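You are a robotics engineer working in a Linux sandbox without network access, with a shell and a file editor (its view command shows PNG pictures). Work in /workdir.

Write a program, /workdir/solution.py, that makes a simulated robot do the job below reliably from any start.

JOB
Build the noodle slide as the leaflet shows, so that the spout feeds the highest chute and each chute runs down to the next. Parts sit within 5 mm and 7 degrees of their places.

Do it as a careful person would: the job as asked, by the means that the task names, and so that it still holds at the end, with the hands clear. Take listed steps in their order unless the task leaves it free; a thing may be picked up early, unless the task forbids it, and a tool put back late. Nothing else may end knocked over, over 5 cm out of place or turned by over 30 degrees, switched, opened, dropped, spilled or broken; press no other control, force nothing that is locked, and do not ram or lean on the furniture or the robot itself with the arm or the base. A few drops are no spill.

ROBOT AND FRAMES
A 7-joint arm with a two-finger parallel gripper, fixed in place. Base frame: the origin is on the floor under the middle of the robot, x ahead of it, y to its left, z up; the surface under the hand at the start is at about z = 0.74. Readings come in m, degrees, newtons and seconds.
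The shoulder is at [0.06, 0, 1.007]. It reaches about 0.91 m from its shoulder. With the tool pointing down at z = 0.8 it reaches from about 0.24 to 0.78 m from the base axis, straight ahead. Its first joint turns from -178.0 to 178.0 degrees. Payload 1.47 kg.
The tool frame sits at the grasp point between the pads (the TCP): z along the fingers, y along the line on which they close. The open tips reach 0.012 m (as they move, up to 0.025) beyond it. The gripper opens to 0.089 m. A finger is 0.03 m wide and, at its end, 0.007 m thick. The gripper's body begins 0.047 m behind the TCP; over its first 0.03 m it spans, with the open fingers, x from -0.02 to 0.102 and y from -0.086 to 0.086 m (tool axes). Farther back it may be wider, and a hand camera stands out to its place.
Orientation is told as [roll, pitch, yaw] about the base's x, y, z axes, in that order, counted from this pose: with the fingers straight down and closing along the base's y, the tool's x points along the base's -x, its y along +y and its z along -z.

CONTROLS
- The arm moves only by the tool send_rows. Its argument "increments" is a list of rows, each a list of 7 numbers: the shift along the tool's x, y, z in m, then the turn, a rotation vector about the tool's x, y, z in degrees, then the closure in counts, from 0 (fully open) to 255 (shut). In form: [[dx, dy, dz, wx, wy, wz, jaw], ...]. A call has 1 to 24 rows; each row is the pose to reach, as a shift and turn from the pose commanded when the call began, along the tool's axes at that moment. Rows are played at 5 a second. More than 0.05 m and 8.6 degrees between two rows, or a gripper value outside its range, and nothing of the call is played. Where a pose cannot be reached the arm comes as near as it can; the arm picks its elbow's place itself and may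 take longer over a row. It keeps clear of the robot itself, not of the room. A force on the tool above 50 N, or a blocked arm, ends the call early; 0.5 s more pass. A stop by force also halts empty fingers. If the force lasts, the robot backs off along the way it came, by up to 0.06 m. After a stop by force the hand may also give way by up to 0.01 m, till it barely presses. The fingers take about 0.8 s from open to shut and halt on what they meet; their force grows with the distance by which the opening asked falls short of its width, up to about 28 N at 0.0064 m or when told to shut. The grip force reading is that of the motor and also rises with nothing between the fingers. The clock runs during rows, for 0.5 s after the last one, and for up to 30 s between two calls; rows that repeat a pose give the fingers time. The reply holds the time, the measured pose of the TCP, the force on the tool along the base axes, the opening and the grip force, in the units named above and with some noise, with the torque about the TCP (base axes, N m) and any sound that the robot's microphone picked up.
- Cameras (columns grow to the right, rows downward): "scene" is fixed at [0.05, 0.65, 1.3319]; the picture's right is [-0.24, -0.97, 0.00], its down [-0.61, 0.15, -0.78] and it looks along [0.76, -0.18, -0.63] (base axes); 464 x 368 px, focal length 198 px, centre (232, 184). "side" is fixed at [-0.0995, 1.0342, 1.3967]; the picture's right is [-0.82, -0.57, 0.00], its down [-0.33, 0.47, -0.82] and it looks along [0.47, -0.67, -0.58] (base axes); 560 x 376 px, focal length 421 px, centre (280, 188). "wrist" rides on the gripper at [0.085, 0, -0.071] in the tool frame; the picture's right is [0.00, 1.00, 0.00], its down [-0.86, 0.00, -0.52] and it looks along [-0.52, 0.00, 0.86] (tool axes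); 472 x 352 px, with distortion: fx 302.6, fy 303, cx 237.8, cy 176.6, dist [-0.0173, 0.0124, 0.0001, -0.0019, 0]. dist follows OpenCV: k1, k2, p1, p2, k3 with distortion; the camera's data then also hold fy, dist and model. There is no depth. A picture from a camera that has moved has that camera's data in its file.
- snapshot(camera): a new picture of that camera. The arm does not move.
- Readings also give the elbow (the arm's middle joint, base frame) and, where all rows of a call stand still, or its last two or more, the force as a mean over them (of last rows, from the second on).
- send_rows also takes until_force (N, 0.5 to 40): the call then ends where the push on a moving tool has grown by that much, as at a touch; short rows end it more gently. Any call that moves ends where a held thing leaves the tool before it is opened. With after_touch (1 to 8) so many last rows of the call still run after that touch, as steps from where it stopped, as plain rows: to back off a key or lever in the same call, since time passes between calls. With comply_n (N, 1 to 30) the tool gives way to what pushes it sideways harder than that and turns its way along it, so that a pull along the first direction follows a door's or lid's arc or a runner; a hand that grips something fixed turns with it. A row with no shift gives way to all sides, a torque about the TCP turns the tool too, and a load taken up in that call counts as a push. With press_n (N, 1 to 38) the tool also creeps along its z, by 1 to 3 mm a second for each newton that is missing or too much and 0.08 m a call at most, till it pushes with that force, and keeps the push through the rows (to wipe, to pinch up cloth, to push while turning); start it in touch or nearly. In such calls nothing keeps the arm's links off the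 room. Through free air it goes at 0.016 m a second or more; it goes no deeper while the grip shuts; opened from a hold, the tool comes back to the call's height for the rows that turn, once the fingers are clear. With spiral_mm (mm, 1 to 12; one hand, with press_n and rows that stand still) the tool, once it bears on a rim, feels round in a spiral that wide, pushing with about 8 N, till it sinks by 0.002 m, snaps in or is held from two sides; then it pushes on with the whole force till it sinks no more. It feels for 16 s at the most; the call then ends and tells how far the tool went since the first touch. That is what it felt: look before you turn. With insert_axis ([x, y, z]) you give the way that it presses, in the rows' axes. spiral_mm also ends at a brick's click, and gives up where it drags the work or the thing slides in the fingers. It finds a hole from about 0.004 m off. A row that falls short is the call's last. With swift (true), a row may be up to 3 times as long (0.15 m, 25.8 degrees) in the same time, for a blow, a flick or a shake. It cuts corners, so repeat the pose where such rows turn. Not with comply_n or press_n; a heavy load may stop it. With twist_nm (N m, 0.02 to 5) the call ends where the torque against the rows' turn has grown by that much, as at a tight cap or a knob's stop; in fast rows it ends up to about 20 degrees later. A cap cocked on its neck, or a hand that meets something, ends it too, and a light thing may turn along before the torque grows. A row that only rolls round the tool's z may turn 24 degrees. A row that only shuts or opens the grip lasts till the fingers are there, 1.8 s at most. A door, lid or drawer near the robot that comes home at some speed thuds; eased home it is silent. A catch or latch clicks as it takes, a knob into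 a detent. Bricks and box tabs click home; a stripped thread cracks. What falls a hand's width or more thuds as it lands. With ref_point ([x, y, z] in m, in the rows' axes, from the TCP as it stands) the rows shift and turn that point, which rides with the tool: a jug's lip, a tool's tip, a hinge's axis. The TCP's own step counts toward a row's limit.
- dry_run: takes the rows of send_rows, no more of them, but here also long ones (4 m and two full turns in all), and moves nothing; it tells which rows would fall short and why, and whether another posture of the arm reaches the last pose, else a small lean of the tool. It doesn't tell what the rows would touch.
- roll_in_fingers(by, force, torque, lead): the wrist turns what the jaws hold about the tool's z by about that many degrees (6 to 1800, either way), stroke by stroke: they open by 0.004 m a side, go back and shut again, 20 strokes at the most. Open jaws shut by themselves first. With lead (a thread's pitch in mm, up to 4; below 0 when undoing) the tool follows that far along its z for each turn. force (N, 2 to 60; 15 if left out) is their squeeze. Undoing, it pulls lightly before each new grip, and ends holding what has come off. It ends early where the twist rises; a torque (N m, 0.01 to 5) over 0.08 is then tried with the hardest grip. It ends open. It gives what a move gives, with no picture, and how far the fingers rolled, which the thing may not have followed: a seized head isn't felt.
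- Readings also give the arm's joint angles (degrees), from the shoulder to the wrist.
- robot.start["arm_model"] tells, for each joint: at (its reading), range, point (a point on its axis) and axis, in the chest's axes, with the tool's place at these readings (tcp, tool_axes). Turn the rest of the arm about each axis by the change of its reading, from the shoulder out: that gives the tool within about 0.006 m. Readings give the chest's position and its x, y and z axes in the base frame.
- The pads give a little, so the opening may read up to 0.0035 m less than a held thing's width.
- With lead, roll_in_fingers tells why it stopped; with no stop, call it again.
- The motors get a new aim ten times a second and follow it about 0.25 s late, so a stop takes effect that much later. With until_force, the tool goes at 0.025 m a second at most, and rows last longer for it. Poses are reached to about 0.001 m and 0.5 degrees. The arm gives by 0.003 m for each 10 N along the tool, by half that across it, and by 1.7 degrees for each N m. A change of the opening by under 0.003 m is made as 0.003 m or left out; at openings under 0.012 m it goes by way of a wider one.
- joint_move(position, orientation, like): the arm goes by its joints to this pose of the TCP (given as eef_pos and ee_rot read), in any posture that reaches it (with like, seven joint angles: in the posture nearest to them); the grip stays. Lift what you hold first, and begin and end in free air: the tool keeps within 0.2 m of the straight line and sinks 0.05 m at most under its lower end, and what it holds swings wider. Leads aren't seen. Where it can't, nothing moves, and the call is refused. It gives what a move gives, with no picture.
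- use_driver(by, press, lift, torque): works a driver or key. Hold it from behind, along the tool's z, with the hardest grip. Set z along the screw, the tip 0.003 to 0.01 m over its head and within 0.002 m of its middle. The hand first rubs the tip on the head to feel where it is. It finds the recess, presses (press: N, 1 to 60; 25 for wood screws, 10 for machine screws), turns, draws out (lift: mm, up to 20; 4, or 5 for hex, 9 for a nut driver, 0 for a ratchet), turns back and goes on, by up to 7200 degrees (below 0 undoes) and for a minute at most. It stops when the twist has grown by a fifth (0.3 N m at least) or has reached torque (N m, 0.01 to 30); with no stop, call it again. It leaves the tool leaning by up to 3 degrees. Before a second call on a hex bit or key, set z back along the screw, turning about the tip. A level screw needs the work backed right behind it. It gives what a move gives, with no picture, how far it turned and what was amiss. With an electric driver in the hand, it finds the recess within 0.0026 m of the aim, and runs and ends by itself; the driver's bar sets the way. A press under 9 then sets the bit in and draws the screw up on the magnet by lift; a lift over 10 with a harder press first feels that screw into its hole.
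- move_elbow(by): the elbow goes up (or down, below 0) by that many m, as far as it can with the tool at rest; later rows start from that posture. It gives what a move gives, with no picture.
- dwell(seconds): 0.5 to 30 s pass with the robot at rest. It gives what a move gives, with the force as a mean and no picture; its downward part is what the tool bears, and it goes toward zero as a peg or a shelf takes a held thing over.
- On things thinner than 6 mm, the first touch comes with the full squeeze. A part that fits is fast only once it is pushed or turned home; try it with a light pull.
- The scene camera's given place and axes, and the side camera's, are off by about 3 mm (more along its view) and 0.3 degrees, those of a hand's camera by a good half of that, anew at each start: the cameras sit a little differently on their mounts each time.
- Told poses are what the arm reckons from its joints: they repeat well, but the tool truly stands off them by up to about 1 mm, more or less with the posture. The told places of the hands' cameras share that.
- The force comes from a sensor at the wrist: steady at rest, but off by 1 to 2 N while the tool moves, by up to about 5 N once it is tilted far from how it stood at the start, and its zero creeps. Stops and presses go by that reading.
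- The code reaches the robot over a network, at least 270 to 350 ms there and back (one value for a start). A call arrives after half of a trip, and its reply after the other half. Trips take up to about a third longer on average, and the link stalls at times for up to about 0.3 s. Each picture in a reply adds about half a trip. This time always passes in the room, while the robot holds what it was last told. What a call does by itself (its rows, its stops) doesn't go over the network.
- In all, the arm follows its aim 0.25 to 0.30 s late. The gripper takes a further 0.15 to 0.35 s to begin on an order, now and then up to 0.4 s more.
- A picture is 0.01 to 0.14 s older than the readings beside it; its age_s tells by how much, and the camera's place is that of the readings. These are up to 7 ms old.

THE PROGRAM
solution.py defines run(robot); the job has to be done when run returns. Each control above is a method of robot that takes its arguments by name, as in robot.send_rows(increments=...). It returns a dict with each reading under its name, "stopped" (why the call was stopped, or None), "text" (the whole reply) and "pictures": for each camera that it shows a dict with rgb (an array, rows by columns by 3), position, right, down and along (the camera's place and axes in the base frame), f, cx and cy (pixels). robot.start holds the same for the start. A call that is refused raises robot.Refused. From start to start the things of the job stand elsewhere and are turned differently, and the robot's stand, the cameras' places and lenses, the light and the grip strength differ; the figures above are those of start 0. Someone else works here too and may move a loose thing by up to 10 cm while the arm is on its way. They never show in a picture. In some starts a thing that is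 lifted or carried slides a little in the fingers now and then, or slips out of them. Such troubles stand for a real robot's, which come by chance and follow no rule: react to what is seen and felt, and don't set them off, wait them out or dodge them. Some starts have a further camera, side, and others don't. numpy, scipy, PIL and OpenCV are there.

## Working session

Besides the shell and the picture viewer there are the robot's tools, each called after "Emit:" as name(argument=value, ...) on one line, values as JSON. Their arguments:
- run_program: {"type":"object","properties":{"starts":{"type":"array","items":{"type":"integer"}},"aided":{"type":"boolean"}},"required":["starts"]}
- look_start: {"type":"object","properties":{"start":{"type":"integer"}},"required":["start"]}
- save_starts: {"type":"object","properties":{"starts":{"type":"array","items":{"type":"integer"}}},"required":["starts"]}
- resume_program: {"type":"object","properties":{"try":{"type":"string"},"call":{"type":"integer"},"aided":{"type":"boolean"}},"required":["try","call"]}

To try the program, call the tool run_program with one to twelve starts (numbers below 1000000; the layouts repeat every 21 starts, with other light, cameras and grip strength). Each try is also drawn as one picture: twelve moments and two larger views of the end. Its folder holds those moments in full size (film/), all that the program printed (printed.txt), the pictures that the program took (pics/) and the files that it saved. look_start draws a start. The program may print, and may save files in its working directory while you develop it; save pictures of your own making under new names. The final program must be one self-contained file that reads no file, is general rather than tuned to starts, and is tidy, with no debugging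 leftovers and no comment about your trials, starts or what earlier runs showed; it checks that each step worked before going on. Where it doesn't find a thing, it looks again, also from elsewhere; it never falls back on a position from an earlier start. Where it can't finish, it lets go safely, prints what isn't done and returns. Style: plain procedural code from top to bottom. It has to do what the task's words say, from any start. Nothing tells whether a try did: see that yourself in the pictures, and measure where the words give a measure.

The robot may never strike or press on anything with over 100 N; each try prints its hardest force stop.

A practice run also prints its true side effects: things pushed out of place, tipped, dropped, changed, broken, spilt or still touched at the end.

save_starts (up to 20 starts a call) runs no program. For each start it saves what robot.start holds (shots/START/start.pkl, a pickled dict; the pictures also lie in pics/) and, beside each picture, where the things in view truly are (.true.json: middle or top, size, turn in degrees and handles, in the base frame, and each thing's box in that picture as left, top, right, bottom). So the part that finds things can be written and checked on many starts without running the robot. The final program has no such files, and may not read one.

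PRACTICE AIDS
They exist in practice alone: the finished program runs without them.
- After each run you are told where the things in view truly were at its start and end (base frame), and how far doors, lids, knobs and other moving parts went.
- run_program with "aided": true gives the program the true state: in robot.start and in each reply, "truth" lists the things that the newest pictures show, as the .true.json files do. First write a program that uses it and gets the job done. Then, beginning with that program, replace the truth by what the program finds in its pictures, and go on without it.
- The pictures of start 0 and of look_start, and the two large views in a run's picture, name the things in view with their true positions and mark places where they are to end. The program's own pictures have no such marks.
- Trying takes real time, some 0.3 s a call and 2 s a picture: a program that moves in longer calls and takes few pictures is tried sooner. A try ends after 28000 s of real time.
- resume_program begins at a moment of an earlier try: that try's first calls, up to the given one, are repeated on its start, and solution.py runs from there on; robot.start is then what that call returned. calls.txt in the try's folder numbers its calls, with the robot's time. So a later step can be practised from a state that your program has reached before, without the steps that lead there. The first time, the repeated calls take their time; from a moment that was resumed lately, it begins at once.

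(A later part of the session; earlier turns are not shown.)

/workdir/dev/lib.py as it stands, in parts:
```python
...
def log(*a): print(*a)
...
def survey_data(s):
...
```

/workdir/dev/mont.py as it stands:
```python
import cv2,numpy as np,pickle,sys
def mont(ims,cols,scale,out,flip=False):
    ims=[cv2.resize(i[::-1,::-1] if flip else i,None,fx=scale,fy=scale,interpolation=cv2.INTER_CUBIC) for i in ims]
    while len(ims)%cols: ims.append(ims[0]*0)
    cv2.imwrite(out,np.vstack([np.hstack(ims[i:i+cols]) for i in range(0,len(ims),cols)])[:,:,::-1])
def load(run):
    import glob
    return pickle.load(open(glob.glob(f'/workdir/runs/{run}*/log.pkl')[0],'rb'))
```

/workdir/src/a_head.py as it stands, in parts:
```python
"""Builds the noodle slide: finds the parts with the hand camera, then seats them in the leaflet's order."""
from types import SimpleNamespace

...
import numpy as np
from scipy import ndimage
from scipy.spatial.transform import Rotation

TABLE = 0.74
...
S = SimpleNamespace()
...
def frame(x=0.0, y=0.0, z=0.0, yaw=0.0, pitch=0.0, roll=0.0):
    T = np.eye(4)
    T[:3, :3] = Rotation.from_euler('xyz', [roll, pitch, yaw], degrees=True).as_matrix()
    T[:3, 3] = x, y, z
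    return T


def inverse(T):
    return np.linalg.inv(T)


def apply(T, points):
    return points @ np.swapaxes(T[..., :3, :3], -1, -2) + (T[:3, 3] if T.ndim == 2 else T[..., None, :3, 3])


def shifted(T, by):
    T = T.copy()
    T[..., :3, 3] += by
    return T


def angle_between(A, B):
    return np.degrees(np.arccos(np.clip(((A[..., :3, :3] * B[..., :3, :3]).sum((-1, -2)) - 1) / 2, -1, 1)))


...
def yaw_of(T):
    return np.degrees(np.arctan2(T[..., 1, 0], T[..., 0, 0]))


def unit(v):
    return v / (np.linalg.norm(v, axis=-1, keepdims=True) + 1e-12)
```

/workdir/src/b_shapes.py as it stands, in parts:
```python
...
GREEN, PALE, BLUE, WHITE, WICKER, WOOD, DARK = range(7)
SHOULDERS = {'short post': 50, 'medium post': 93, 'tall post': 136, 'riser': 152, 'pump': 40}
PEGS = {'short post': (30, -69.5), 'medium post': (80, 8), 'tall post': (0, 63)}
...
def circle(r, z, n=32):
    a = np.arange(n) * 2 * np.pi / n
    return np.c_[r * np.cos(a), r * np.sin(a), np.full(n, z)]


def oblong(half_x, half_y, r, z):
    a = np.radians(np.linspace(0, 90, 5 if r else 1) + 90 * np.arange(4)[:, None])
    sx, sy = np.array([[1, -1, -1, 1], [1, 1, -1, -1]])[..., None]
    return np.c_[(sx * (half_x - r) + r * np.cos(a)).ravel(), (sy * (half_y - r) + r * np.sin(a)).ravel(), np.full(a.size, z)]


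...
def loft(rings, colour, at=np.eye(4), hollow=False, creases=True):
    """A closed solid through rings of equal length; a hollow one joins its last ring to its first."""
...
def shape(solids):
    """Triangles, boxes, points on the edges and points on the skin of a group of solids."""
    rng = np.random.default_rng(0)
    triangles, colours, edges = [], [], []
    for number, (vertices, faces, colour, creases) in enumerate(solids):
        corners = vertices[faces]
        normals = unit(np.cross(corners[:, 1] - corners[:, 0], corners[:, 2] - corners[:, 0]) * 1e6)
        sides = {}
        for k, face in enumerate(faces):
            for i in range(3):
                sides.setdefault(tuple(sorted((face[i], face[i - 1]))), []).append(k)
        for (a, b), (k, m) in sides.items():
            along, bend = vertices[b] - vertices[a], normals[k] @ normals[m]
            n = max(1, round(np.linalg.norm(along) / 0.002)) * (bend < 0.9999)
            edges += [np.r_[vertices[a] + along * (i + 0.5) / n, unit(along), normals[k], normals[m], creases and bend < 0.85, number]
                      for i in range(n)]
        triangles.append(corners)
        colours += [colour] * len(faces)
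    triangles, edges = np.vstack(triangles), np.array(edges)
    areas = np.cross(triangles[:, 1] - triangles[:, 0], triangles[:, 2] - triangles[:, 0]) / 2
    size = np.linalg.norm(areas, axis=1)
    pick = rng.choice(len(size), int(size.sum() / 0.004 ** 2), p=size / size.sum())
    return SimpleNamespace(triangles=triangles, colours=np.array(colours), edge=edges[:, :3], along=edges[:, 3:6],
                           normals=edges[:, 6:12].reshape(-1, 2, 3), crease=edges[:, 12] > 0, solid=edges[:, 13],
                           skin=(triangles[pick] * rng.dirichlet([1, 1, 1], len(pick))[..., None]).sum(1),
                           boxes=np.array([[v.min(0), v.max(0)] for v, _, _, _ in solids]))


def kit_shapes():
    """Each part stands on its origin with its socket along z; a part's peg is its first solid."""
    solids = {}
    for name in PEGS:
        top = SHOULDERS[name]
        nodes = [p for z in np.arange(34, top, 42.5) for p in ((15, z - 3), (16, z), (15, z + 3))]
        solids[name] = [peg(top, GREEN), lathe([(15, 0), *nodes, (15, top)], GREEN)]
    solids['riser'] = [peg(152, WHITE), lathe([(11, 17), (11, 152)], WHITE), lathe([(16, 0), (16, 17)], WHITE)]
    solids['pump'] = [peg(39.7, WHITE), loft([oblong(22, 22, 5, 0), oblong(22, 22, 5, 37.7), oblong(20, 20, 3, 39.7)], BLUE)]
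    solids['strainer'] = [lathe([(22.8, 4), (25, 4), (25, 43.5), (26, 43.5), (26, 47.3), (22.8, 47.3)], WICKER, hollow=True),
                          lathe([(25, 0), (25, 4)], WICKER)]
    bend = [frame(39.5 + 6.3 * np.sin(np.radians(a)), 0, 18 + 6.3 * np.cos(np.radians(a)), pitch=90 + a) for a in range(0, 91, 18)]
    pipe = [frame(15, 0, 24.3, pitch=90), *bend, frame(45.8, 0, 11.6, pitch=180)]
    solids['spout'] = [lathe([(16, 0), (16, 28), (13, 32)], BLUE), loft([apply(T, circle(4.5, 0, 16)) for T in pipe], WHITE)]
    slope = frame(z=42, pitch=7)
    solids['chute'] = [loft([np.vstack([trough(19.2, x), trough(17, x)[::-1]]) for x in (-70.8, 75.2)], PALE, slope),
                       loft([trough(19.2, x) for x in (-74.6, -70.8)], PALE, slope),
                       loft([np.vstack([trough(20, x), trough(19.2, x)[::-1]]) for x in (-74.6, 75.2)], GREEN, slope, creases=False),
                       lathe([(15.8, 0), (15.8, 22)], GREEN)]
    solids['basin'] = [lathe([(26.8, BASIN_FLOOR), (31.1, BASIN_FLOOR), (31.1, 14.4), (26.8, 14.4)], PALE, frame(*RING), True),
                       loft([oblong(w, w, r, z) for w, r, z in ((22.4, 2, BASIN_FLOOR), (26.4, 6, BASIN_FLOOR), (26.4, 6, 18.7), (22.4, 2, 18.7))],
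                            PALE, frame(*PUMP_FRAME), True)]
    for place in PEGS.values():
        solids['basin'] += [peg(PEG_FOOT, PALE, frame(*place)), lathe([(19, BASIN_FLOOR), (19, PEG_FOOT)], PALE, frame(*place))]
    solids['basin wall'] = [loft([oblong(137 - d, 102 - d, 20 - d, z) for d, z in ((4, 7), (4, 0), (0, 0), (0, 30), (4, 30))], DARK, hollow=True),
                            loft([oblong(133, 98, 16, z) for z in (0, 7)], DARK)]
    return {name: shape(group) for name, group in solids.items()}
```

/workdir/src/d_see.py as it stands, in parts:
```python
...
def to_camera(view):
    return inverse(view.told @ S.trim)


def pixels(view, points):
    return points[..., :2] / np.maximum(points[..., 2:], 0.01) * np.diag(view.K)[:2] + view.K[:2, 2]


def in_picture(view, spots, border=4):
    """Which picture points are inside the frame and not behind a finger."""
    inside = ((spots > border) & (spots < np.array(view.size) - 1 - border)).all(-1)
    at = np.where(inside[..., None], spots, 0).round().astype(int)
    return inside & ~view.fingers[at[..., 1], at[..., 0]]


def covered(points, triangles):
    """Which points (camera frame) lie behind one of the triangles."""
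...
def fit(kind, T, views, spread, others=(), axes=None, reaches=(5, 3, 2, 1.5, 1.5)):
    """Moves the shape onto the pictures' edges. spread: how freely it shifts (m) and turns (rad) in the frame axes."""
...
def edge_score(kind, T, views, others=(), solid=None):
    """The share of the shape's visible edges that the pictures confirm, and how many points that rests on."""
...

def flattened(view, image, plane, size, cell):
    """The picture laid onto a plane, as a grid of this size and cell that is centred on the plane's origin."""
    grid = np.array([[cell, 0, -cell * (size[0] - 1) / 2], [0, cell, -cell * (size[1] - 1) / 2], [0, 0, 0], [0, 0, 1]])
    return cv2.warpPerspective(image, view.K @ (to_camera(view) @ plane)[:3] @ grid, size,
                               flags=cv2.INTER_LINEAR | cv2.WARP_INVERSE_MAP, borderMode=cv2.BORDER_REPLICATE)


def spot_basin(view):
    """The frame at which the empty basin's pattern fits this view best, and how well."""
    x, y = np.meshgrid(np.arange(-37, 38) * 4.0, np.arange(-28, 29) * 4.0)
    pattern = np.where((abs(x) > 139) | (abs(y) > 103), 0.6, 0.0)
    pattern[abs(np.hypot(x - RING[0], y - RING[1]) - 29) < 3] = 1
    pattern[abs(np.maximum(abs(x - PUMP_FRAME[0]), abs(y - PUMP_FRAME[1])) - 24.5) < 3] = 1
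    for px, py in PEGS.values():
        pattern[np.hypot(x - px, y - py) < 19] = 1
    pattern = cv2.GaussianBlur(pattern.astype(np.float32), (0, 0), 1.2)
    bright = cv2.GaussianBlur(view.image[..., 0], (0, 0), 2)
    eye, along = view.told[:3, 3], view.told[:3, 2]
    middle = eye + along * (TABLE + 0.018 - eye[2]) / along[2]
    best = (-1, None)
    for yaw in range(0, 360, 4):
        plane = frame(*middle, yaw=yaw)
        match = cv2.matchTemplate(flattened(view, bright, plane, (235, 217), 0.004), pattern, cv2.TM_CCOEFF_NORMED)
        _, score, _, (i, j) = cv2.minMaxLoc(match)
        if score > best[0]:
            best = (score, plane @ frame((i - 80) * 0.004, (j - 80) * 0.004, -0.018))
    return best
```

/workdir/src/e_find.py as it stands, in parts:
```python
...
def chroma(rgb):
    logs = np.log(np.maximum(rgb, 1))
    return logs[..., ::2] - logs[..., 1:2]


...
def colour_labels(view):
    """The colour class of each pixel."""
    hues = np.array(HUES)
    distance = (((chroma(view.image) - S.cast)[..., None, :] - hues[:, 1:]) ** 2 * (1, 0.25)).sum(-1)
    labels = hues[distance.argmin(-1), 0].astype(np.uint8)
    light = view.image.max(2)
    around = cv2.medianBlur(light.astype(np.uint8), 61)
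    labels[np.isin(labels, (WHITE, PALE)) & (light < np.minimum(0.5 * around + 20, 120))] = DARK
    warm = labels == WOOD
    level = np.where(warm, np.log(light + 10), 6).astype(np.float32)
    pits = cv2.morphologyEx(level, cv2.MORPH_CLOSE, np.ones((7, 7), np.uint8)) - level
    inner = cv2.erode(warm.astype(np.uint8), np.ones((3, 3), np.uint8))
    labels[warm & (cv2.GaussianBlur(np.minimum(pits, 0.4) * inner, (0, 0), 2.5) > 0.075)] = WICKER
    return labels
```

View /workdir/v/m.png

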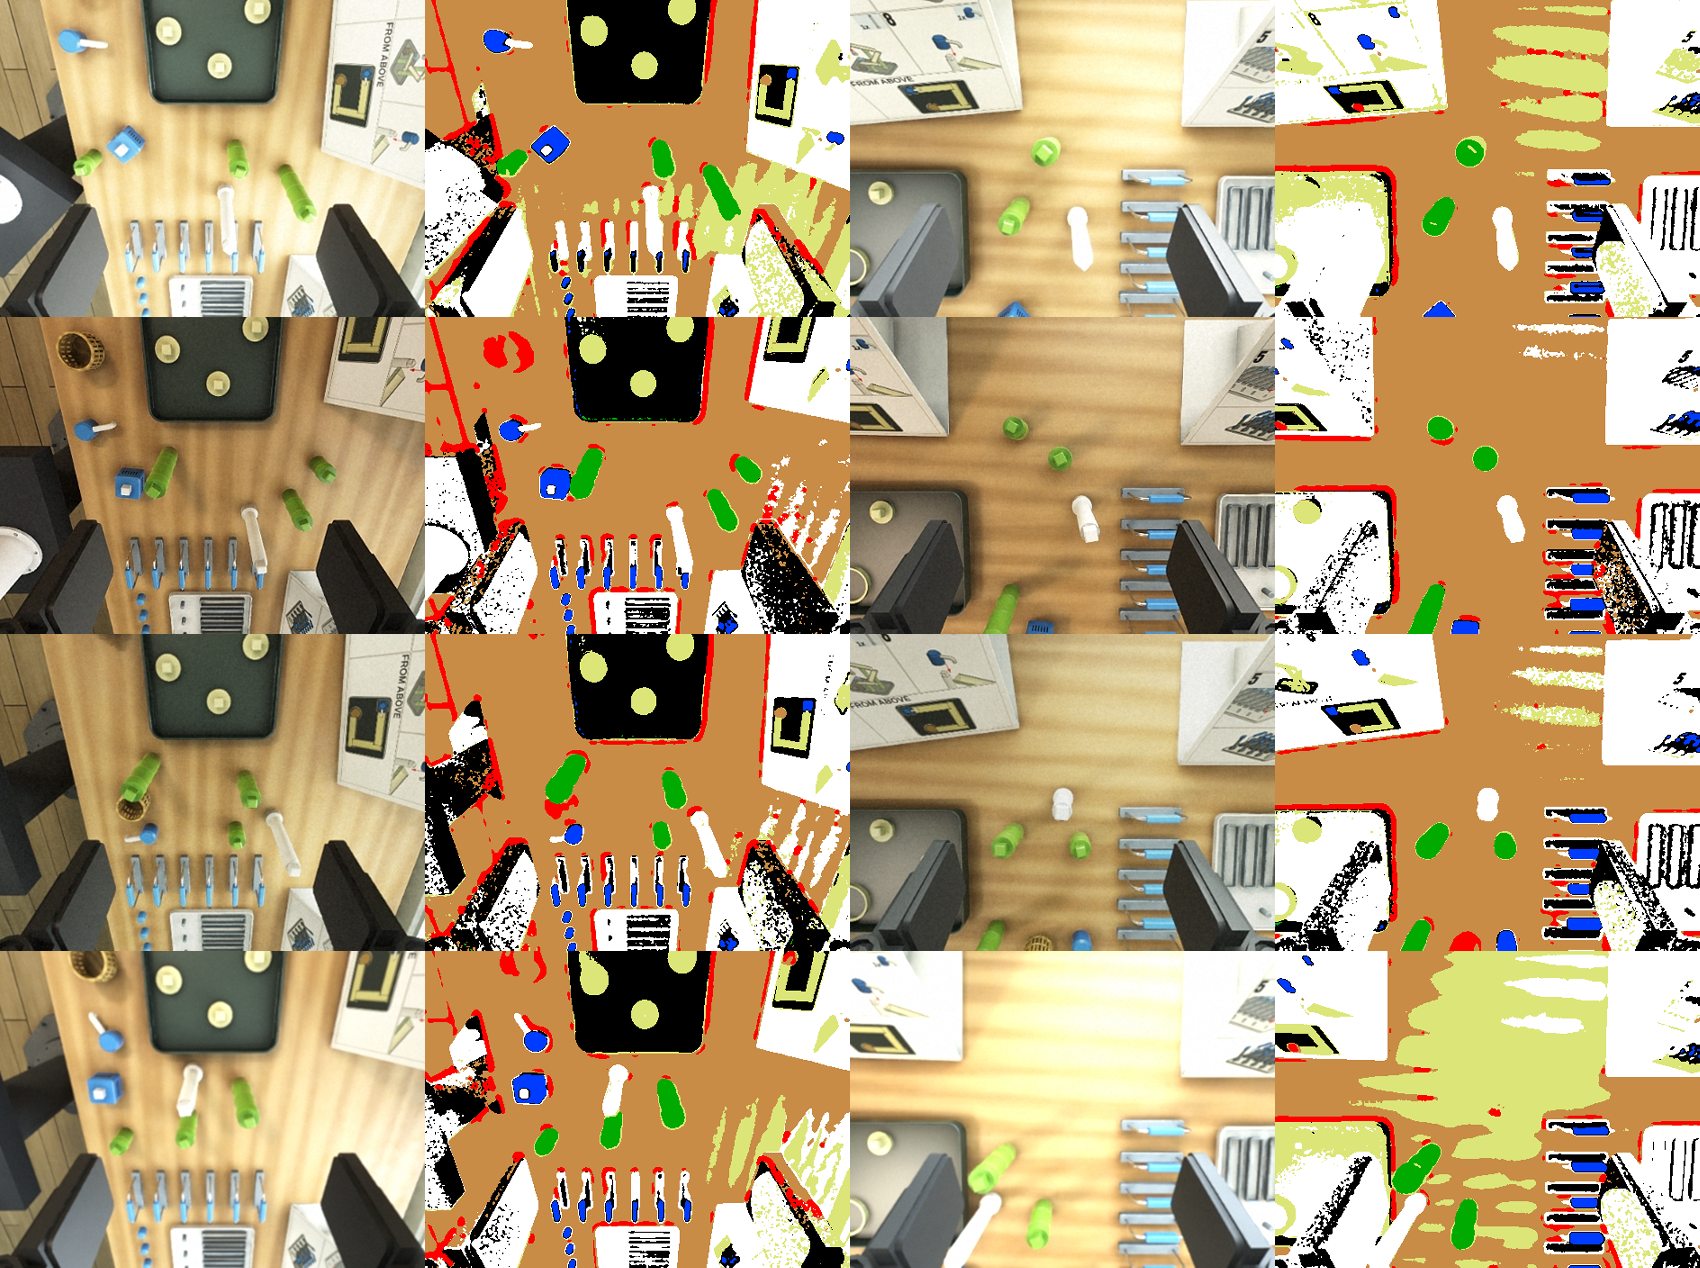

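```bash
cd /workdir; python - <<'E'
s=open('src/b_shapes.py').read()
s=s.replace("""                           skin=(triangles[pick] * rng.dirichlet([1, 1, 1], len(pick))[..., None]).sum(1),
""","""                           skin=(triangles[pick] * rng.dirichlet([1, 1, 1], len(pick))[..., None]).sum(1),
                           outward=unit(areas[pick] * 1e6), paint=np.array(colours)[pick],
""")
s=s.replace("""DARK, hollow=True),
                            loft([oblong(133, 98, 16, z) for z in (0, 7)], DARK)]""","""DARK, frame(y=-1.5), True),
                            loft([oblong(133, 98, 16, z) for z in (0, 7)], DARK, frame(y=-1.5))]""")
open('src/b_shapes.py','w').write(s)
E
cat >> src/e_find.py <<'E'


CELL, GRID = 0.004, (281, 201)
RESTS = {'short post': [(90, 0)], 'medium post': [(90, 0)], 'tall post': [(90, 0)], 'riser': [(92, 0)], 'pump': [(90, 0)],
         'strainer': [(89, 0), (180, 0)], 'spout': [(180, 0), (15, 90), (15, -90)], 'chute': [(173, 0), (0, 80), (0, -80)]}


def colour_shares(views):
    """For each colour and each cell over the table round the basin, the share of the views that show that colour there."""
    shares = np.zeros((43, GRID[1], GRID[0], 6), np.float32)
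    for view in views:
        marks = (colour_labels(view)[..., None] == np.arange(6)).astype(np.float32)
        marks[..., 5] = 1
        marks[view.fingers] = 0
        for k, layer in enumerate(shares):
            layer += flattened(view, marks, S.area @ frame(z=k * CELL), GRID, CELL, cv2.BORDER_CONSTANT)
    return np.ascontiguousarray(np.moveaxis(shares[..., :5] / np.maximum(shares[..., 5:] + 0.3, 2.3), 3, 0))


def resting(kind, pitch, roll):
    """The frame of a part that rests on the origin, turned over by these angles."""
    T = frame(pitch=pitch, roll=roll)
    points = apply(T, S.shapes[kind].skin)
    return shifted(T, -np.r_[points.mean(0)[:2], points[:, 2].min()]) if pitch or roll else T


def probes(kind, rest):
    """Points on a resting part that show from above and points just beside it, with their colours and weights."""
    model, rng = S.shapes[kind], np.random.default_rng(0)
    skin, beside = apply(rest, model.skin), apply(rest, model.skin + 0.009 * model.outward)
    free = (cKDTree(skin).query(beside)[0] > 0.008) & (beside[:, 2] > 0)
    points, shown = np.vstack([skin, beside]), 0
    for yaw in (0, 90, 180, 270):
        camera = inverse(frame(yaw=yaw, pitch=25) @ frame(z=0.5, pitch=180))
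        shown = shown + ~covered(apply(camera, points), apply(camera @ rest, model.triangles))
    picks = []
    for odds in (shown[:len(skin)], shown[len(skin):] * free):
        picks.append(rng.choice(len(skin), 150, p=odds / odds.sum()))
    return np.vstack([skin[picks[0]], beside[picks[1]]]), model.paint[np.r_[picks[0], picks[1]]], np.repeat([1 / 150, -1 / 150], 150)


def guesses(kind, shares, rests, count):
    """The likeliest frames of a part by the colour shares, with their scores."""
    pad = 25
    padded, found = np.pad(shares, [(0, 0), (0, 3), (pad, pad), (pad, pad)]), []
    for pitch, roll in rests:
        rest = resting(kind, pitch, roll)
        points, colours, weights = probes(kind, rest)
        round_part = kind not in ('chute', 'spout', 'pump') and pitch % 180 == 0
        yaws = [0] if round_part else range(0, 90 if (kind, pitch) == ('pump', 0) else 360, 10)
        scores = np.zeros((len(yaws), GRID[1], GRID[0]), np.float32)
        for score, yaw in zip(scores, yaws):
            cells = (apply(frame(yaw=yaw), points) / CELL).round().astype(int) + (pad, pad, 0)
            for (i, j, k), colour, weight in zip(cells, colours, weights):
                cv2.scaleAdd(padded[colour, k, j:j + GRID[1], i:i + GRID[0]], weight, score, score)
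        peaks = (scores == ndimage.maximum_filter(scores, (9, 13, 13), mode='wrap')) & (scores > 0.05)
        found += [(scores[n, j, i], S.area @ frame((i - GRID[0] // 2) * CELL, (j - GRID[1] // 2) * CELL, 0, yaws[n]) @ rest)
                  for n, j, i in np.argwhere(peaks)]
    return sorted(found, key=lambda guess: -guess[0])[:count]
E
python - <<'E'
s=open('/workdir/src/d_see.py').read()
s=s.replace("def flattened(view, image, plane, size, cell):","def flattened(view, image, plane, size, cell, border):").replace("cv2.WARP_INVERSE_MAP, borderMode=cv2.BORDER_REPLICATE)","cv2.WARP_INVERSE_MAP, borderMode=border)").replace("(235, 217), 0.004)","(235, 217), 0.004, cv2.BORDER_REPLICATE)")
open('/workdir/src/d_see.py','w').write(s)
s=open('/workdir/src/a_head.py').read()
s=s.replace("from scipy import ndimage\n","from scipy import ndimage\nfrom scipy.spatial import cKDTree\n")
open('/workdir/src/a_head.py','w').write(s)
E
cat > dev/t6.py <<'E'
from lib import *
R={}
for s in range(21):
    L,views,truth=survey_data(s)
    B,S.trim,S.cast=pickle.load(open(f'/workdir/v/cal{s}.pkl','rb')); S.area=B
    t0=time.time(); sh=colour_shares(views); t1=time.time()
    out=[]
    for kind in ('tall post','medium post','short post','riser','pump','spout','strainer','chute'):
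        g=guesses(kind,sh,[(0,0)],10)
        tr=[T for k,T in truth if k==kind]; others=[T for k,T in truth if 'post' in k and 'post' in kind]
        good=[];bad=[]
        for sc,T in g:
            d=min(np.linalg.norm(T[:2,3]-t[:2,3]) for t in tr)
            if d<.015 and kind in('chute','spout'): d+=min(angle_between(T,t)/2000+np.linalg.norm(T[:2,3]-t[:2,3])*10 for t in tr)*0+(min(angle_between(T,t) for t in tr if np.linalg.norm(T[:2,3]-t[:2,3])<.015)>25)
            if d<.015: good.append(sc)
            elif not any(np.linalg.norm(T[:2,3]-t[:2,3])<.015 for t in others): bad.append(sc)
        out.append('%s %s/%.2f'%(kind[:3],' '.join('%.2f'%x for x in good[:3]),max(bad+[0])))
    print(s,' | '.join(out),round(t1-t0,1),round(time.time()-t1,1))
E
cd dev; python t6.py
```

```text
0 tal 0.48/0.11 | med 0.40/0.13 | sho 0.53/0.45 | ris 0.47/0.26 | pum 0.56/0.28 | spo 0.52/0.39 | str 0.23/0.33 | chu 0.29 0.28/0.32 1.6 0.4
1 tal 0.39/0.08 | med 0.49/0.13 | sho 0.63/0.46 | ris 0.56/0.25 | pum 0.48/0.27 | spo 0.45/0.35 | str 0.24/0.32 | chu 0.33 0.31 0.29/0.28 1.5 0.5
2 tal 0.43/0.15 | med 0.48/0.11 | sho 0.43/0.17 | ris 0.48/0.29 | pum 0.43/0.24 | spo 0.45/0.35 | str 0.20/0.29 | chu 0.34 0.33 0.29/0.30 1.5 0.5
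3 tal 0.50/0.14 | med 0.53/0.11 | sho 0.59/0.17 | ris 0.41/0.32 | pum 0.39/0.24 | spo 0.49/0.40 | str 0.29/0.32 | chu 0.28 0.27 0.25/0.27 1.5 0.4
4 tal 0.51/0.08 | med 0.51/0.12 | sho 0.60/0.23 | ris 0.54/0.28 | pum 0.49/0.27 | spo 0.48/0.35 | str 0.22/0.34 | chu 0.28 0.26 0.24/0.26 1.5 0.4
5 tal 0.47/0.09 | med 0.51/0.11 | sho 0.57/0.16 | ris 0.48/0.27 | pum 0.49/0.21 | spo 0.45/0.37 | str 0.23/0.32 | chu 0.29 0.29 0.28/0.28 1.5 0.5
6 tal 0.52/0.09 | med 0.53/0.11 | sho 0.58/0.17 | ris 0.44/0.27 | pum 0.51/0.30 | spo 0.52/0.37 | str /0.34 | chu 0.34 0.30 0.23/0.26 1.5 0.5
7 tal 0.48/0.08 | med 0.48/0.14 | sho 0.53/0.18 | ris 0.39/0.27 | pum 0.46/0.26 | spo 0.51/0.35 | str 0.28/0.29 | chu 0.31 0.30 0.28/0.28 1.5 0.5
8 tal 0.40/0.10 | med 0.48/0.12 | sho 0.68/0.17 | ris 0.38/0.27 | pum 0.48/0.28 | spo 0.52/0.37 | str 0.26/0.33 | chu 0.31 0.27 0.26/0.23 1.5 0.5
9 tal 0.43/0.09 | med 0.52/0.11 | sho 0.52/0.18 | ris 0.43/0.22 | pum 0.43/0.25 | spo 0.45/0.34 | str /0.33 | chu 0.34 0.32 0.29/0.28 1.5 0.5
10 tal 0.48/0.07 | med 0.52/0.13 | sho 0.57/0.16 | ris 0.50/0.26 | pum 0.46/0.29 | spo 0.47/0.38 | str 0.29/0.29 | chu 0.32 0.30 0.27/0.29 1.5 0.5
11 tal 0.49/0.15 | med 0.51/0.12 | sho 0.54/0.15 | ris 0.53/0.20 | pum 0.49/0.27 | spo 0.56/0.35 | str 0.24/0.31 | chu 0.30 0.27 0.27/0.29 1.5 0.5
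12 tal 0.47/0.10 | med 0.51/0.13 | sho 0.62/0.18 | ris 0.25/0.23 | pum 0.47/0.24 | spo 0.53/0.35 | str /0.20 | chu 0.33 0.30/0.28 1.5 0.5
13 tal 0.49/0.18 | med 0.50/0.10 | sho 0.52/0.24 | ris 0.51/0.33 | pum 0.47/0.27 | spo 0.57/0.35 | str 0.25/0.33 | chu 0.36 0.31 0.27/0.29 1.5 0.5
14 tal 0.53/0.10 | med 0.51/0.12 | sho 0.57/0.16 | ris 0.51/0.31 | pum 0.50/0.26 | spo 0.46/0.36 | str 0.24/0.33 | chu 0.32 0.30 0.29/0.25 1.5 0.5
15 tal 0.47/0.09 | med 0.51/0.11 | sho 0.56/0.17 | ris 0.43/0.21 | pum 0.52/0.25 | spo 0.47/0.34 | str 0.25/0.32 | chu 0.28 0.28 0.25/0.27 1.5 0.5
16 tal 0.52/0.07 | med 0.52/0.10 | sho 0.59/0.16 | ris 0.52/0.34 | pum 0.51/0.27 | spo 0.54/0.37 | str 0.34/0.34 | chu 0.32 0.29 0.29/0.28 1.5 0.5
17 tal 0.49/0.09 | med 0.50/0.14 | sho 0.59/0.14 | ris 0.52/0.31 | pum 0.52/0.27 | spo 0.49/0.35 | str 0.28/0.20 | chu 0.27 0.27 0.26/0.25 1.5 0.5
18 tal 0.51/0.08 | med 0.52/0.10 | sho 0.65/0.14 | ris 0.50/0.30 | pum 0.52/0.27 | spo 0.56/0.37 | str 0.32/0.34 | chu 0.32 0.30 0.24/0.28 1.5 0.4
19 tal 0.47/0.08 | med 0.46/0.09 | sho 0.62/0.15 | ris 0.53/0.23 | pum 0.50/0.25 | spo 0.53/0.33 | str /0.34 | chu 0.33 0.32 0.28/0.24 1.5 0.5
20 tal 0.47/0.08 | med 0.46/0.14 | sho 0.51/0.47 | ris 0.43/0.24 | pum 0.48/0.25 | spo 0.51/0.31 | str /0.30 | chu 0.32 0.31 0.28/0.28 1.5 0.5
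```

```bash
cd /workdir/dev; cat > t7.py <<'E'
from lib import *
ims=[]
def feats(v):
    light=v.image[...,0]
    lv=np.log(light+15).astype(np.float32)
    hues=np.array(HUES); distance=(((chroma(v.image)-S.cast)[...,None,:]-hues[:,1:])**2*(1,.25)).sum(-1); warm=hues[distance.argmin(-1),0]==WOOD
    inner=cv2.erode(warm.astype(np.uint8),np.ones((3,3),np.uint8))
    gy,gx=np.gradient(lv); gx*=inner; gy*=inner
    a,b,c=[cv2.GaussianBlur(q,(0,0),3) for q in (gx*gx,gx*gy,gy*gy)]
    mn=np.sqrt(np.maximum((a+c)/2-np.hypot((a-c)/2,b),0))
    sat=-(chroma(v.image)-S.cast)[...,1]
    return mn*warm,sat
for s in (0,6,9,12,19,20):
    L,views,truth=survey_data(s)
    B,S.trim,S.cast=pickle.load(open(f'/workdir/v/cal{s}.pkl','rb'))
    T=[T for k,T in truth if k=='strainer'][0]; n=0
    for v in views[3:]:
        p=pixels(v,apply(to_camera(v)@T,np.array([0,0,.02]))).round().astype(int)
        if in_picture(v,p[None],45)[0] and n<3:
            n+=1; mn,sat=feats(v); c=np.s_[p[1]-45:p[1]+45,p[0]-45:p[0]+45]
            ims+=[v.rgb[c],cv2.applyColorMap((mn[c]*4000).clip(0,255).astype(np.uint8),cv2.COLORMAP_JET)[...,::-1],cv2.applyColorMap((sat[c]*200).clip(0,255).astype(np.uint8),cv2.COLORMAP_JET)[...,::-1]]
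mont(ims,9,2,'/workdir/v/m.png')
E
python t7.py
```

```text
(no output)
```

View /workdir/v/m.png

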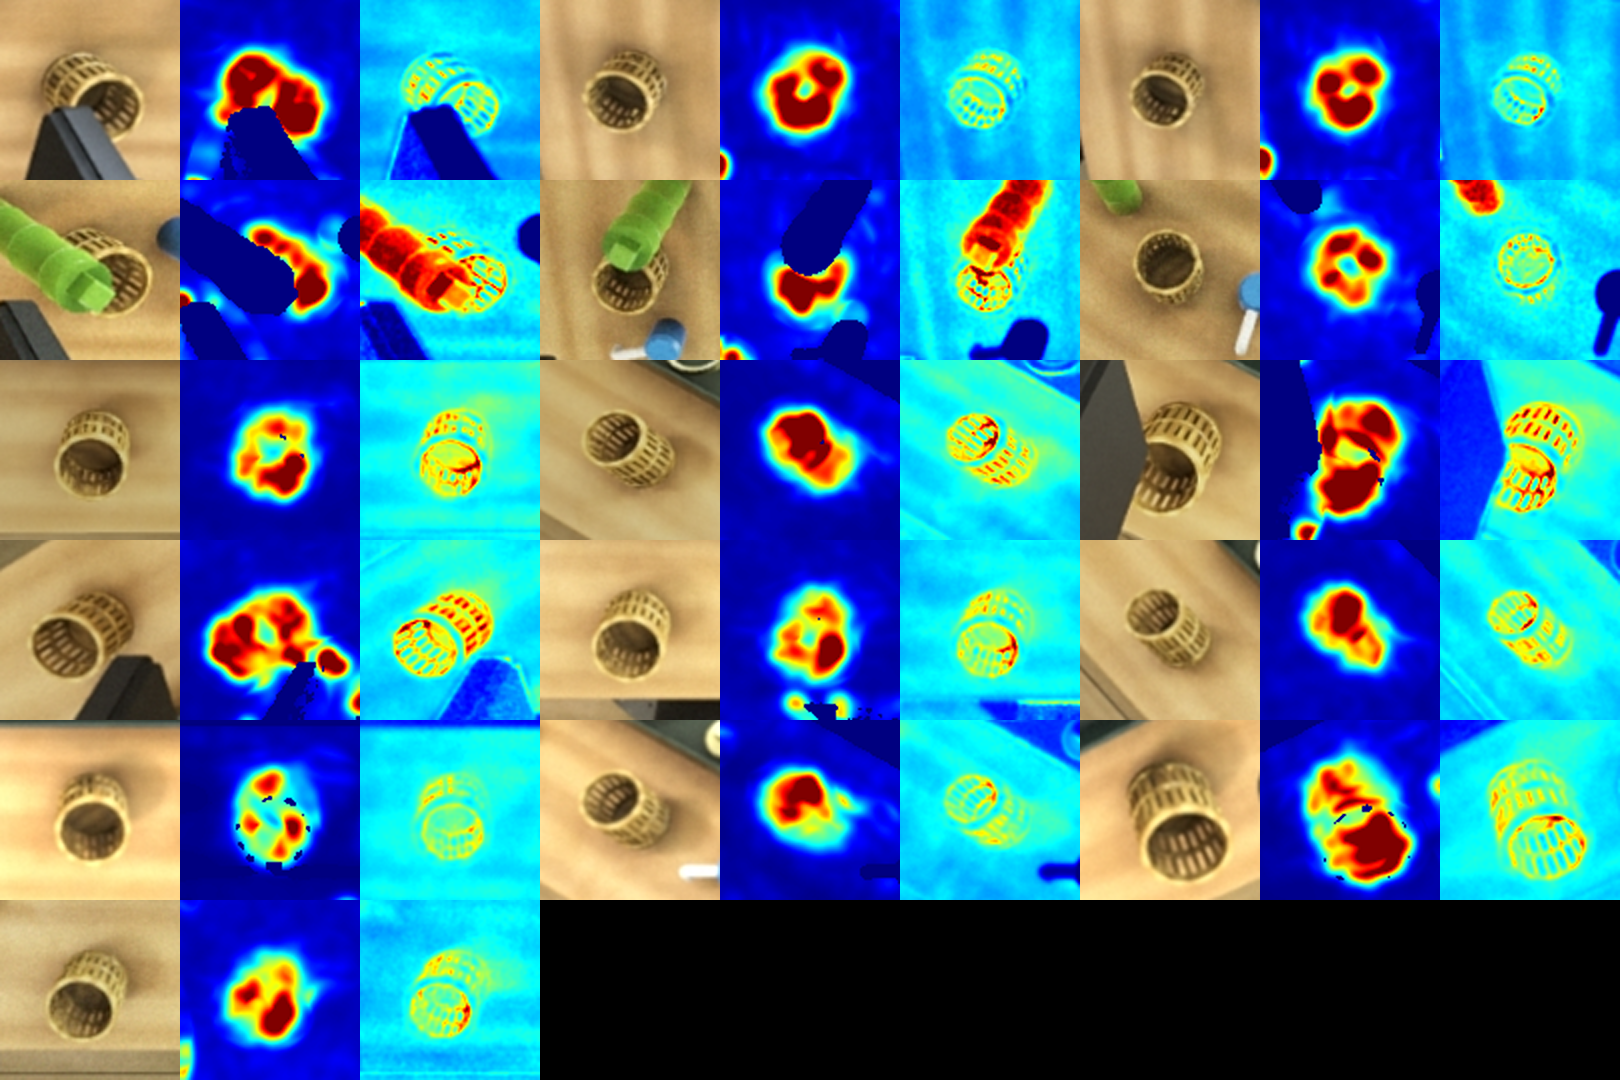

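```bash
cd /workdir; python - <<'E'
s=open('src/e_find.py').read()
a=s.index("    level = np.where(warm"); b=s.index("    return labels")
s=s[:a]+"""    gy, gx = np.gradient(np.log(light + 15)) * cv2.erode(warm.astype(np.uint8), np.ones((3, 3), np.uint8))
    xx, xy, yy = (cv2.GaussianBlur(product, (0, 0), 3) for product in (gx * gx, gx * gy, gy * gy))
    labels[warm & ((xx + yy) / 2 - np.hypot((xx - yy) / 2, xy) > 0.026 ** 2)] = WICKER
"""+s[b:]
s+='''

ON_TABLE = [0.006, 0.006, 0.0005, 0, 0, 0.15]


def turn_by_peg(kind, T, views, others):
    """Turns a post or riser about its axis till its square peg matches the pictures."""
    turns = [T @ frame(yaw=yaw) for yaw in range(-45, 45, 9)]
    return max(turns, key=lambda at: edge_score(kind, at, views, others, solid=0)[0])


def settle(kind, T, views, others, spread=ON_TABLE):
    """Fits a guessed part to the views; returns its frame and how well its edges are confirmed."""
    views = [view for view in views if in_picture(view, pixels(view, apply(to_camera(view) @ T, S.shapes[kind].skin[::20]))).mean() > 0.5]
    views = sorted(views, key=lambda view: np.linalg.norm(view.told[:3, 3] - T[:3, 3]))[:5]
    if not views:
        return T, 0
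    T = fit(kind, T, views, spread, others, reaches=(5, 3, 2))
    if kind in PEGS or kind == 'riser':
        T = turn_by_peg(kind, T, views, others)
    T = fit(kind, T, views, spread, others, reaches=(2, 1.5))
    return T, edge_score(kind, T, views, others)[0]
'''
open('src/e_find.py','w').write(s)
E
cat > dev/t6.py <<'E'
from lib import *
R={}
for s in range(int(sys.argv[1]),21,2):
    L,views,truth=survey_data(s)
    B,S.trim,S.cast=pickle.load(open(f'/workdir/v/cal{s}.pkl','rb')); S.area=B
    t0=time.time(); sh=colour_shares(views); t1=time.time()
    out=[]
    for kind in ('tall post','medium post','short post','riser','pump','spout','strainer','chute'):
        g=guesses(kind,sh,[(0,0)],8 if kind=='chute' else 3)
        tr=[T for k,T in truth if k==kind]
        good=[];bad=[]
        for sc,T in g:
            T,e=settle(kind,T,views,[])
            t=min(tr,key=lambda t:np.linalg.norm(T[:2,3]-t[:2,3])); d=np.linalg.norm(T[:2,3]-t[:2,3])
            per=360 if kind in('chute','spout') else 90; dy=(yaw_of(T)-yaw_of(t)+per/2)%per-per/2
            if d<.006 and (per==90 or abs(dy)<20): good.append('%.2f,%.2f(%.0f)'%(sc,e,dy*(kind!='strainer')))
            else: bad.append((sc*e,sc,e))
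        out.append('%s %s/%.2f,%.2f'%(kind[:3],' '.join(good[:3]),*max(bad+[(0,0,0)])[1:]))
    print(s,'|'.join(out).replace('0.','.'),round(time.time()-t1))
E
cd dev; export OMP_NUM_THREADS=1 OPENBLAS_NUM_THREADS=1; python t6.py 0 > ../v/o0 & python t6.py 1; wait; cat ../v/o0
```

```text
1 tal .39,.79(2)/.33,.53|med .49,.67(-1)/.45,.69|sho .63,.61(3)/.49,.59|ris .56,.65(8)/.24,.39|pum .48,.75(0)/.27,.27|spo .45,.75(0)/.35,.67|str .38,.70(-0)/.22,.38|chu .33,.82(0) .31,.79(0) .29,.80(-0)/.28,.58 2
3 tal .50,.72(0)/.34,.54|med .53,.68(-2)/.44,.55|sho .59,.69(0)/.48,.52|ris .41,.79(5)/.30,.30|pum .39,.73(-1)/.19,.34|spo .49,.78(-0)/.35,.64|str .26,.71(0)/.20,.40|chu .28,.85(0) .27,.82(-0) .25,.82(-0)/.27,.64 2
5 tal .47,.65(-1)/.36,.49|med .51,.69(-1)/.48,.50|sho .57,.73(-3)/.51,.52|ris .48,.75(-2)/.27,.36|pum .49,.78(0)/.21,.29|spo .45,.83(-0)/.37,.43|str .23,.69(0)/.22,.38|chu .29,.83(1) .29,.79(-0) .28,.82(-0)/.28,.56 3
7 tal .48,.75(1)/.36,.48|med .48,.74(-3)/.44,.61|sho .53,.74(-2)/.48,.56|ris .39,.77(2)/.27,.45|pum .46,.76(-0)/.26,.27|spo .51,.83(-0)/.35,.66|str .29,.75(0)/.23,.39|chu .31,.86(-0) .30,.82(0) .28,.84(1)/.28,.51 3
9 tal .43,.67(-2)/.35,.49|med .52,.67(0)/.36,.47|sho .52,.70(-3)/.50,.51|ris .43,.69(-3)/.22,.26|pum .43,.74(0)/.25,.28|spo .45,.80(-0)/.33,.63|str .29,.67(-0)/.18,.36|chu .34,.81(0) .32,.78(-0) .29,.82(0)/.28,.61 3
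11 tal .49,.69(-3)/.41,.48|med .51,.66(0)/.44,.53|sho .54,.69(-4)/.53,.48|ris .53,.69(3)/.20,.32|pum .49,.72(-1)/.27,.26|spo .56,.79(0)/.35,.67|str .30,.70(0)/.23,.42|chu .30,.80(-0) .27,.83(0) .27,.82(0)/.29,.59 2
13 tal .49,.74(-1)/.36,.50|med .50,.70(-2)/.46,.56|sho .52,.69(5)/.50,.51|ris .51,.68(2)/.23,.26|pum .47,.74(-1)/.19,.36|spo .57,.82(-0)/.35,.60|str .31,.69(-0)/.17,.31|chu .36,.82(0) .31,.76(-0) .27,.81(0)/.29,.51 2
15 tal .47,.76(-4)/.36,.52|med .51,.72(-2)/.43,.59|sho .56,.72(-2)/.53,.54|ris .43,.69(4)/.21,.34|pum .52,.75(1)/.25,.30|spo .47,.82(-0)/.34,.65|str .29,.75(-0)/.20,.44|chu .28,.81(0) .28,.84(-0) .25,.84(0)/.26,.64 3
17 tal .49,.76(-0)/.37,.55|med .50,.75(-1)/.46,.60|sho .59,.76(1)/.51,.55|ris .52,.68(2)/.31,.36|pum .52,.76(1)/.27,.27|spo .49,.83(-0)/.35,.66|str .25,.73(0)/.16,.27|chu .27,.83(0) .27,.87(0) .26,.84(-0)/.24,.64 3
19 tal .47,.61(0)/.31,.43|med .46,.57(-7)/.45,.46|sho .62,.67(4)/.43,.46|ris .53,.57(4)/.23,.22|pum .50,.66(-0)/.25,.27|spo .53,.75(-0)/.32,.61|str .24,.63(0)/.17,.33|chu .33,.69(0) .32,.62(-0) .28,.57(0)/.22,.48 3
0 tal .48,.65(1)/.31,.62|med .40,.78(3)/.42,.52|sho .53,.72(2)/.49,.70|ris .47,.68(8)/.26,.28|pum .56,.69(-0)/.28,.26|spo .52,.82(-0)/.39,.64|str .27,.64(-0)/.18,.36|chu .29,.82(0) .28,.77(-0)/.32,.66 2
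2 tal .43,.72(-4)/.35,.48|med .48,.70(2)/.46,.52|sho .43,.71(3)/.48,.54|ris .48,.57(0)/.29,.43|pum .43,.73(-1)/.24,.26|spo .45,.81(-1)/.34,.62|str .24,.70(0)/.20,.40|chu .34,.75(-0) .33,.78(0) .29,.77(-0)/.30,.60 3
4 tal .51,.74(-2)/.42,.56|med .51,.79(1)/.47,.60|sho .60,.74(1)/.53,.53|ris .54,.77(1)/.28,.42|pum .49,.79(-0)/.27,.31|spo .48,.85(-0)/.32,.67|str .30,.74(-0)/.23,.40|chu .28,.87(-0) .26,.86(0) .24,.88(0)/.26,.67 2
6 tal .52,.67(2)/.38,.49|med .53,.66(-1)/.48,.62|sho .58,.72(-3)/.52,.49|ris .44,.69(-2)/.27,.29|pum .51,.68(-0)/.30,.30|spo .52,.81(-0)/.37,.67|str .26,.67(-0)/.19,.39|chu .34,.85(0) .30,.83(0) .23,.85(-0)/.26,.63 3
8 tal .40,.63(-2)/.32,.51|med .48,.68(1)/.38,.49|sho .68,.63(-2)/.50,.52|ris .38,.69(4)/.26,.39|pum .48,.70(0)/.28,.42|spo .52,.78(-0)/.37,.64|str .29,.65(-0)/.18,.38|chu .31,.79(0) .27,.73(0) .26,.78(-0)/.21,.54 2
10 tal .48,.77(1)/.34,.51|med .52,.71(1)/.42,.60|sho .57,.73(0)/.53,.47|ris .50,.75(1)/.26,.34|pum .46,.77(-0)/.29,.39|spo .47,.85(0)/.38,.72|str .22,.77(0)/.26,.39|chu .32,.83(0) .30,.84(0) .27,.83(0)/.28,.55 3
12 tal .47,.65(-0)/.37,.47|med .51,.64(3)/.46,.50|sho .62,.63(-2)/.51,.47|ris .25,.60(-3)/.23,.35|pum .47,.72(1)/.24,.29|spo .53,.80(0)/.35,.60|str .27,.65(0)/.15,.32|chu .33,.77(-0) .30,.73(-0)/.26,.58 3
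14 tal .53,.70(0)/.35,.46|med .51,.67(-3)/.49,.51|sho .57,.67(-2)/.53,.44|ris .51,.73(5)/.25,.33|pum .50,.72(0)/.26,.32|spo .46,.84(-0)/.35,.68|str .33,.72(-0)/.17,.29|chu .32,.79(-0) .30,.85(-0) .29,.79(0)/.23,.49 2
16 tal .52,.69(-3)/.41,.50|med .52,.69(5)/.47,.52|sho .59,.67(-1)/.50,.48|ris .52,.68(2)/.34,.34|pum .51,.74(0)/.27,.25|spo .54,.78(-0)/.37,.59|str .34,.69(-0)/.19,.34|chu .32,.76(-0) .29,.79(0) .29,.74(0)/.28,.55 3
18 tal .51,.74(1)/.40,.45|med .52,.70(-4)/.47,.58|sho .65,.67(-2)/.53,.47|ris .50,.64(0)/.30,.31|pum .52,.70(0)/.27,.28|spo .56,.82(0)/.36,.70|str .30,.71(0)/.19,.35|chu .32,.77(0) .30,.77(1) .24,.79(-0)/.28,.54 3
20 tal .47,.71(3)/.37,.50|med .46,.70(3)/.45,.61|sho .51,.67(4)/.50,.56|ris .43,.69(2)/.24,.29|pum .48,.71(-0)/.25,.26|spo .51,.79(0)/.31,.65|str .31,.66(-0)/.21,.39|chu .32,.80(-0) .31,.75(0) .28,.74(0)/.28,.59 3
```

```bash
cd /workdir; python - <<'E'
s=open('src/e_find.py').read()
s=s.replace('''def guesses(kind, shares, rests, count):
    """The likeliest frames of a part by the colour shares, with their scores."""''','''def guesses(kind, shares, rests):
    """Likely frames of a part by the colour shares, with their scores, the best first."""''').replace("key=lambda guess: -guess[0])[:count]","key=lambda guess: -guess[0])")
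s=s.replace("""    return T, edge_score(kind, T, views, others)[0]
""","""    score = edge_score(kind, T, views, others)[0]
    return T, (2 * score + edge_score(kind, T, views, others, solid=0)[0]) / 3 if kind in PEGS else score
""")
s+='''

def skin_of(things):
    return np.vstack([np.zeros((0, 3))] + [apply(T, S.shapes[kind].skin) for kind, T in things])


def overlaps(kind, T, things):
    """Whether a part in this frame would take the place of one of the things."""
    near = [thing for thing in things if np.linalg.norm(thing[1][:3, 3] - T[:3, 3]) < 0.25]
    return bool(near) and (cKDTree(skin_of(near)).query(apply(T, S.shapes[kind].skin[::5]))[0] < 0.008).mean() > 0.3


def locate(kinds, views, known, toppled):
    """Finds parts of these kinds in the views, apart from the known ones; returns (kind, frame) for each that shows."""
    shares, options = colour_shares(views), []
    for kind in dict.fromkeys(kinds):
        fresh = ((score, T) for score, T in guesses(kind, shares, [(0, 0)] + RESTS[kind] * toppled) if not overlaps(kind, T, known))
        for colour, T in islice(fresh, 5 * kinds.count(kind) + 5 * toppled):
            T, edges = settle(kind, T, views, known, LOOSE if toppled else ON_TABLE)
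            if edges > 0.5 and colour > 0.12:
                options.append((edges + 0.5 * colour, kind, T))
    found, wanted = [], list(kinds)
    for score, kind, T in sorted(options, key=lambda option: -option[0]):
        if kind in wanted and not overlaps(kind, T, known + found):
            found.append((kind, T))
            wanted.remove(kind)
    return found


def map_clutter(views, things):
    """Points that wrap whatever else stands on the table: the space through which no view sees bare wood."""
    size, cell, heights = (121, 91), 0.01, np.arange(0.01, 0.28, 0.01)
    clear = np.zeros((len(heights), size[1], size[0]), bool)
    for view in views:
        labels = colour_labels(view)
        bare = np.isin(labels, (WOOD, WICKER)) | ((labels == PALE) & (view.image[..., 0] > 240))
        bare = cv2.morphologyEx(bare.astype(np.uint8), cv2.MORPH_OPEN, np.ones((5, 5), np.uint8))
        _, patches, stats, _ = cv2.connectedComponentsWithStats(bare)
        bare[stats[patches, cv2.CC_STAT_AREA] < 600] = 0
        for kind, T in things:
            corners = apply(to_camera(view) @ T, S.shapes[kind].skin[::3])
            if corners[:, 2].min() > 0.03:
                outline = cv2.convexHull(pixels(view, corners).round().astype(np.int32))
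                cv2.polylines(cv2.fillConvexPoly(bare, outline, 1), [outline], True, 1, 9)
        bare = cv2.erode(bare * ~view.fingers, np.ones((3, 3), np.uint8)).astype(np.float32)
        clear |= np.array([flattened(view, bare, S.area @ frame(z=z), size, cell, cv2.BORDER_CONSTANT) > 0.9 for z in heights])
    tops = (~clear * heights[:, None, None]).max(0)
    footprint = ndimage.binary_opening(~clear[0] | ~clear[3], np.ones((1, 2)))
    return tops, ~clear[0], footprint
'''
s=s.replace("ON_TABLE = [0.006, 0.006, 0.0005, 0, 0, 0.15]\n","ON_TABLE, LOOSE = [0.006, 0.006, 0.0005, 0, 0, 0.15], [0.006, 0.006, 0.005, 0.1, 0.1, 0.15]\n")
open('src/e_find.py','w').write(s)
s=open('src/a_head.py').read()
s=s.replace("from types import","from itertools import islice\nfrom types import")
open('src/a_head.py','w').write(s)
E
cat > dev/t8.py <<'E'
from lib import *
KINDS=['strainer','pump','short post','medium post','tall post','chute','chute','chute','riser','spout']
for s in range(int(sys.argv[1]),21,2):
    L,views,truth=survey_data(s)
    B,S.trim,S.cast=pickle.load(open(f'/workdir/v/cal{s}.pkl','rb')); S.area=B
    t0=time.time(); found=locate(KINDS,views,[],False); out=[]
    for kind,T in found:
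        t=min([T for k,T in truth if k==kind],key=lambda t:np.linalg.norm(T[:2,3]-t[:2,3])); d=np.linalg.norm(T[:2,3]-t[:2,3])
        per=360 if kind in('chute','spout') else 90; dy=(yaw_of(T)-yaw_of(t)+per/2)%per-per/2
        if d>.004 or (abs(dy)>8 and kind!='strainer'): out.append('%s %.0f %.0f'%(kind,d*1000,dy))
    print(s,len(found),out,round(time.time()-t0))
    pickle.dump(found,open(f'/workdir/v/found{s}.pkl','wb'))
E
cd dev; export OMP_NUM_THREADS=1 OPENBLAS_NUM_THREADS=1; python t8.py 0 > ../v/o0 & python t8.py 1; wait; cat ../v/o0
cat > t9.py <<'E'
from lib import *
ims=[]
for s in (0,1,2,8,12,19):
    L,views,truth=survey_data(s)
    B,S.trim,S.cast=pickle.load(open(f'/workdir/v/cal{s}.pkl','rb')); S.area=B
    found=pickle.load(open(f'/workdir/v/found{s}.pkl','rb'))
    tops,low,foot=map_clutter(views,found+[('basin wall',B)])
    im=cv2.applyColorMap((tops/.28*255).astype(np.uint8),cv2.COLORMAP_JET)[...,::-1].copy(); im[tops==0]=255
    im[~low]=im[~low]//2+127
    P=apply(inverse(B),skin_of(found+[('basin wall',B)])); im[(P[:,1]/.01+45).round().astype(int),(P[:,0]/.01+60).round().astype(int)]=0
    p=apply(inverse(B),np.zeros(3)); cv2.circle(im,(int(p[0]/.01+60),int(p[1]/.01+45)),6,(255,0,255),1)
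    ims.append(cv2.resize(im[::-1],None,fx=4,fy=4,interpolation=cv2.INTER_NEAREST))
mont(ims,3,1,'/workdir/v/m.png')
E
python t9.py
```

```text
1 10 [] 6
3 10 [] 6
5 10 [] 6
7 10 [] 6
9 10 [] 6
11 10 [] 6
13 10 [] 5
15 10 [] 6
17 10 [] 5
19 10 [] 6
0 10 ['riser 2 8', 'chute 4 174'] 6
2 10 [] 6
4 10 [] 6
6 10 [] 6
8 10 [] 6
10 10 [] 6
12 9 [] 6
14 10 [] 5
16 10 [] 6
18 10 [] 6
20 10 [] 5
```

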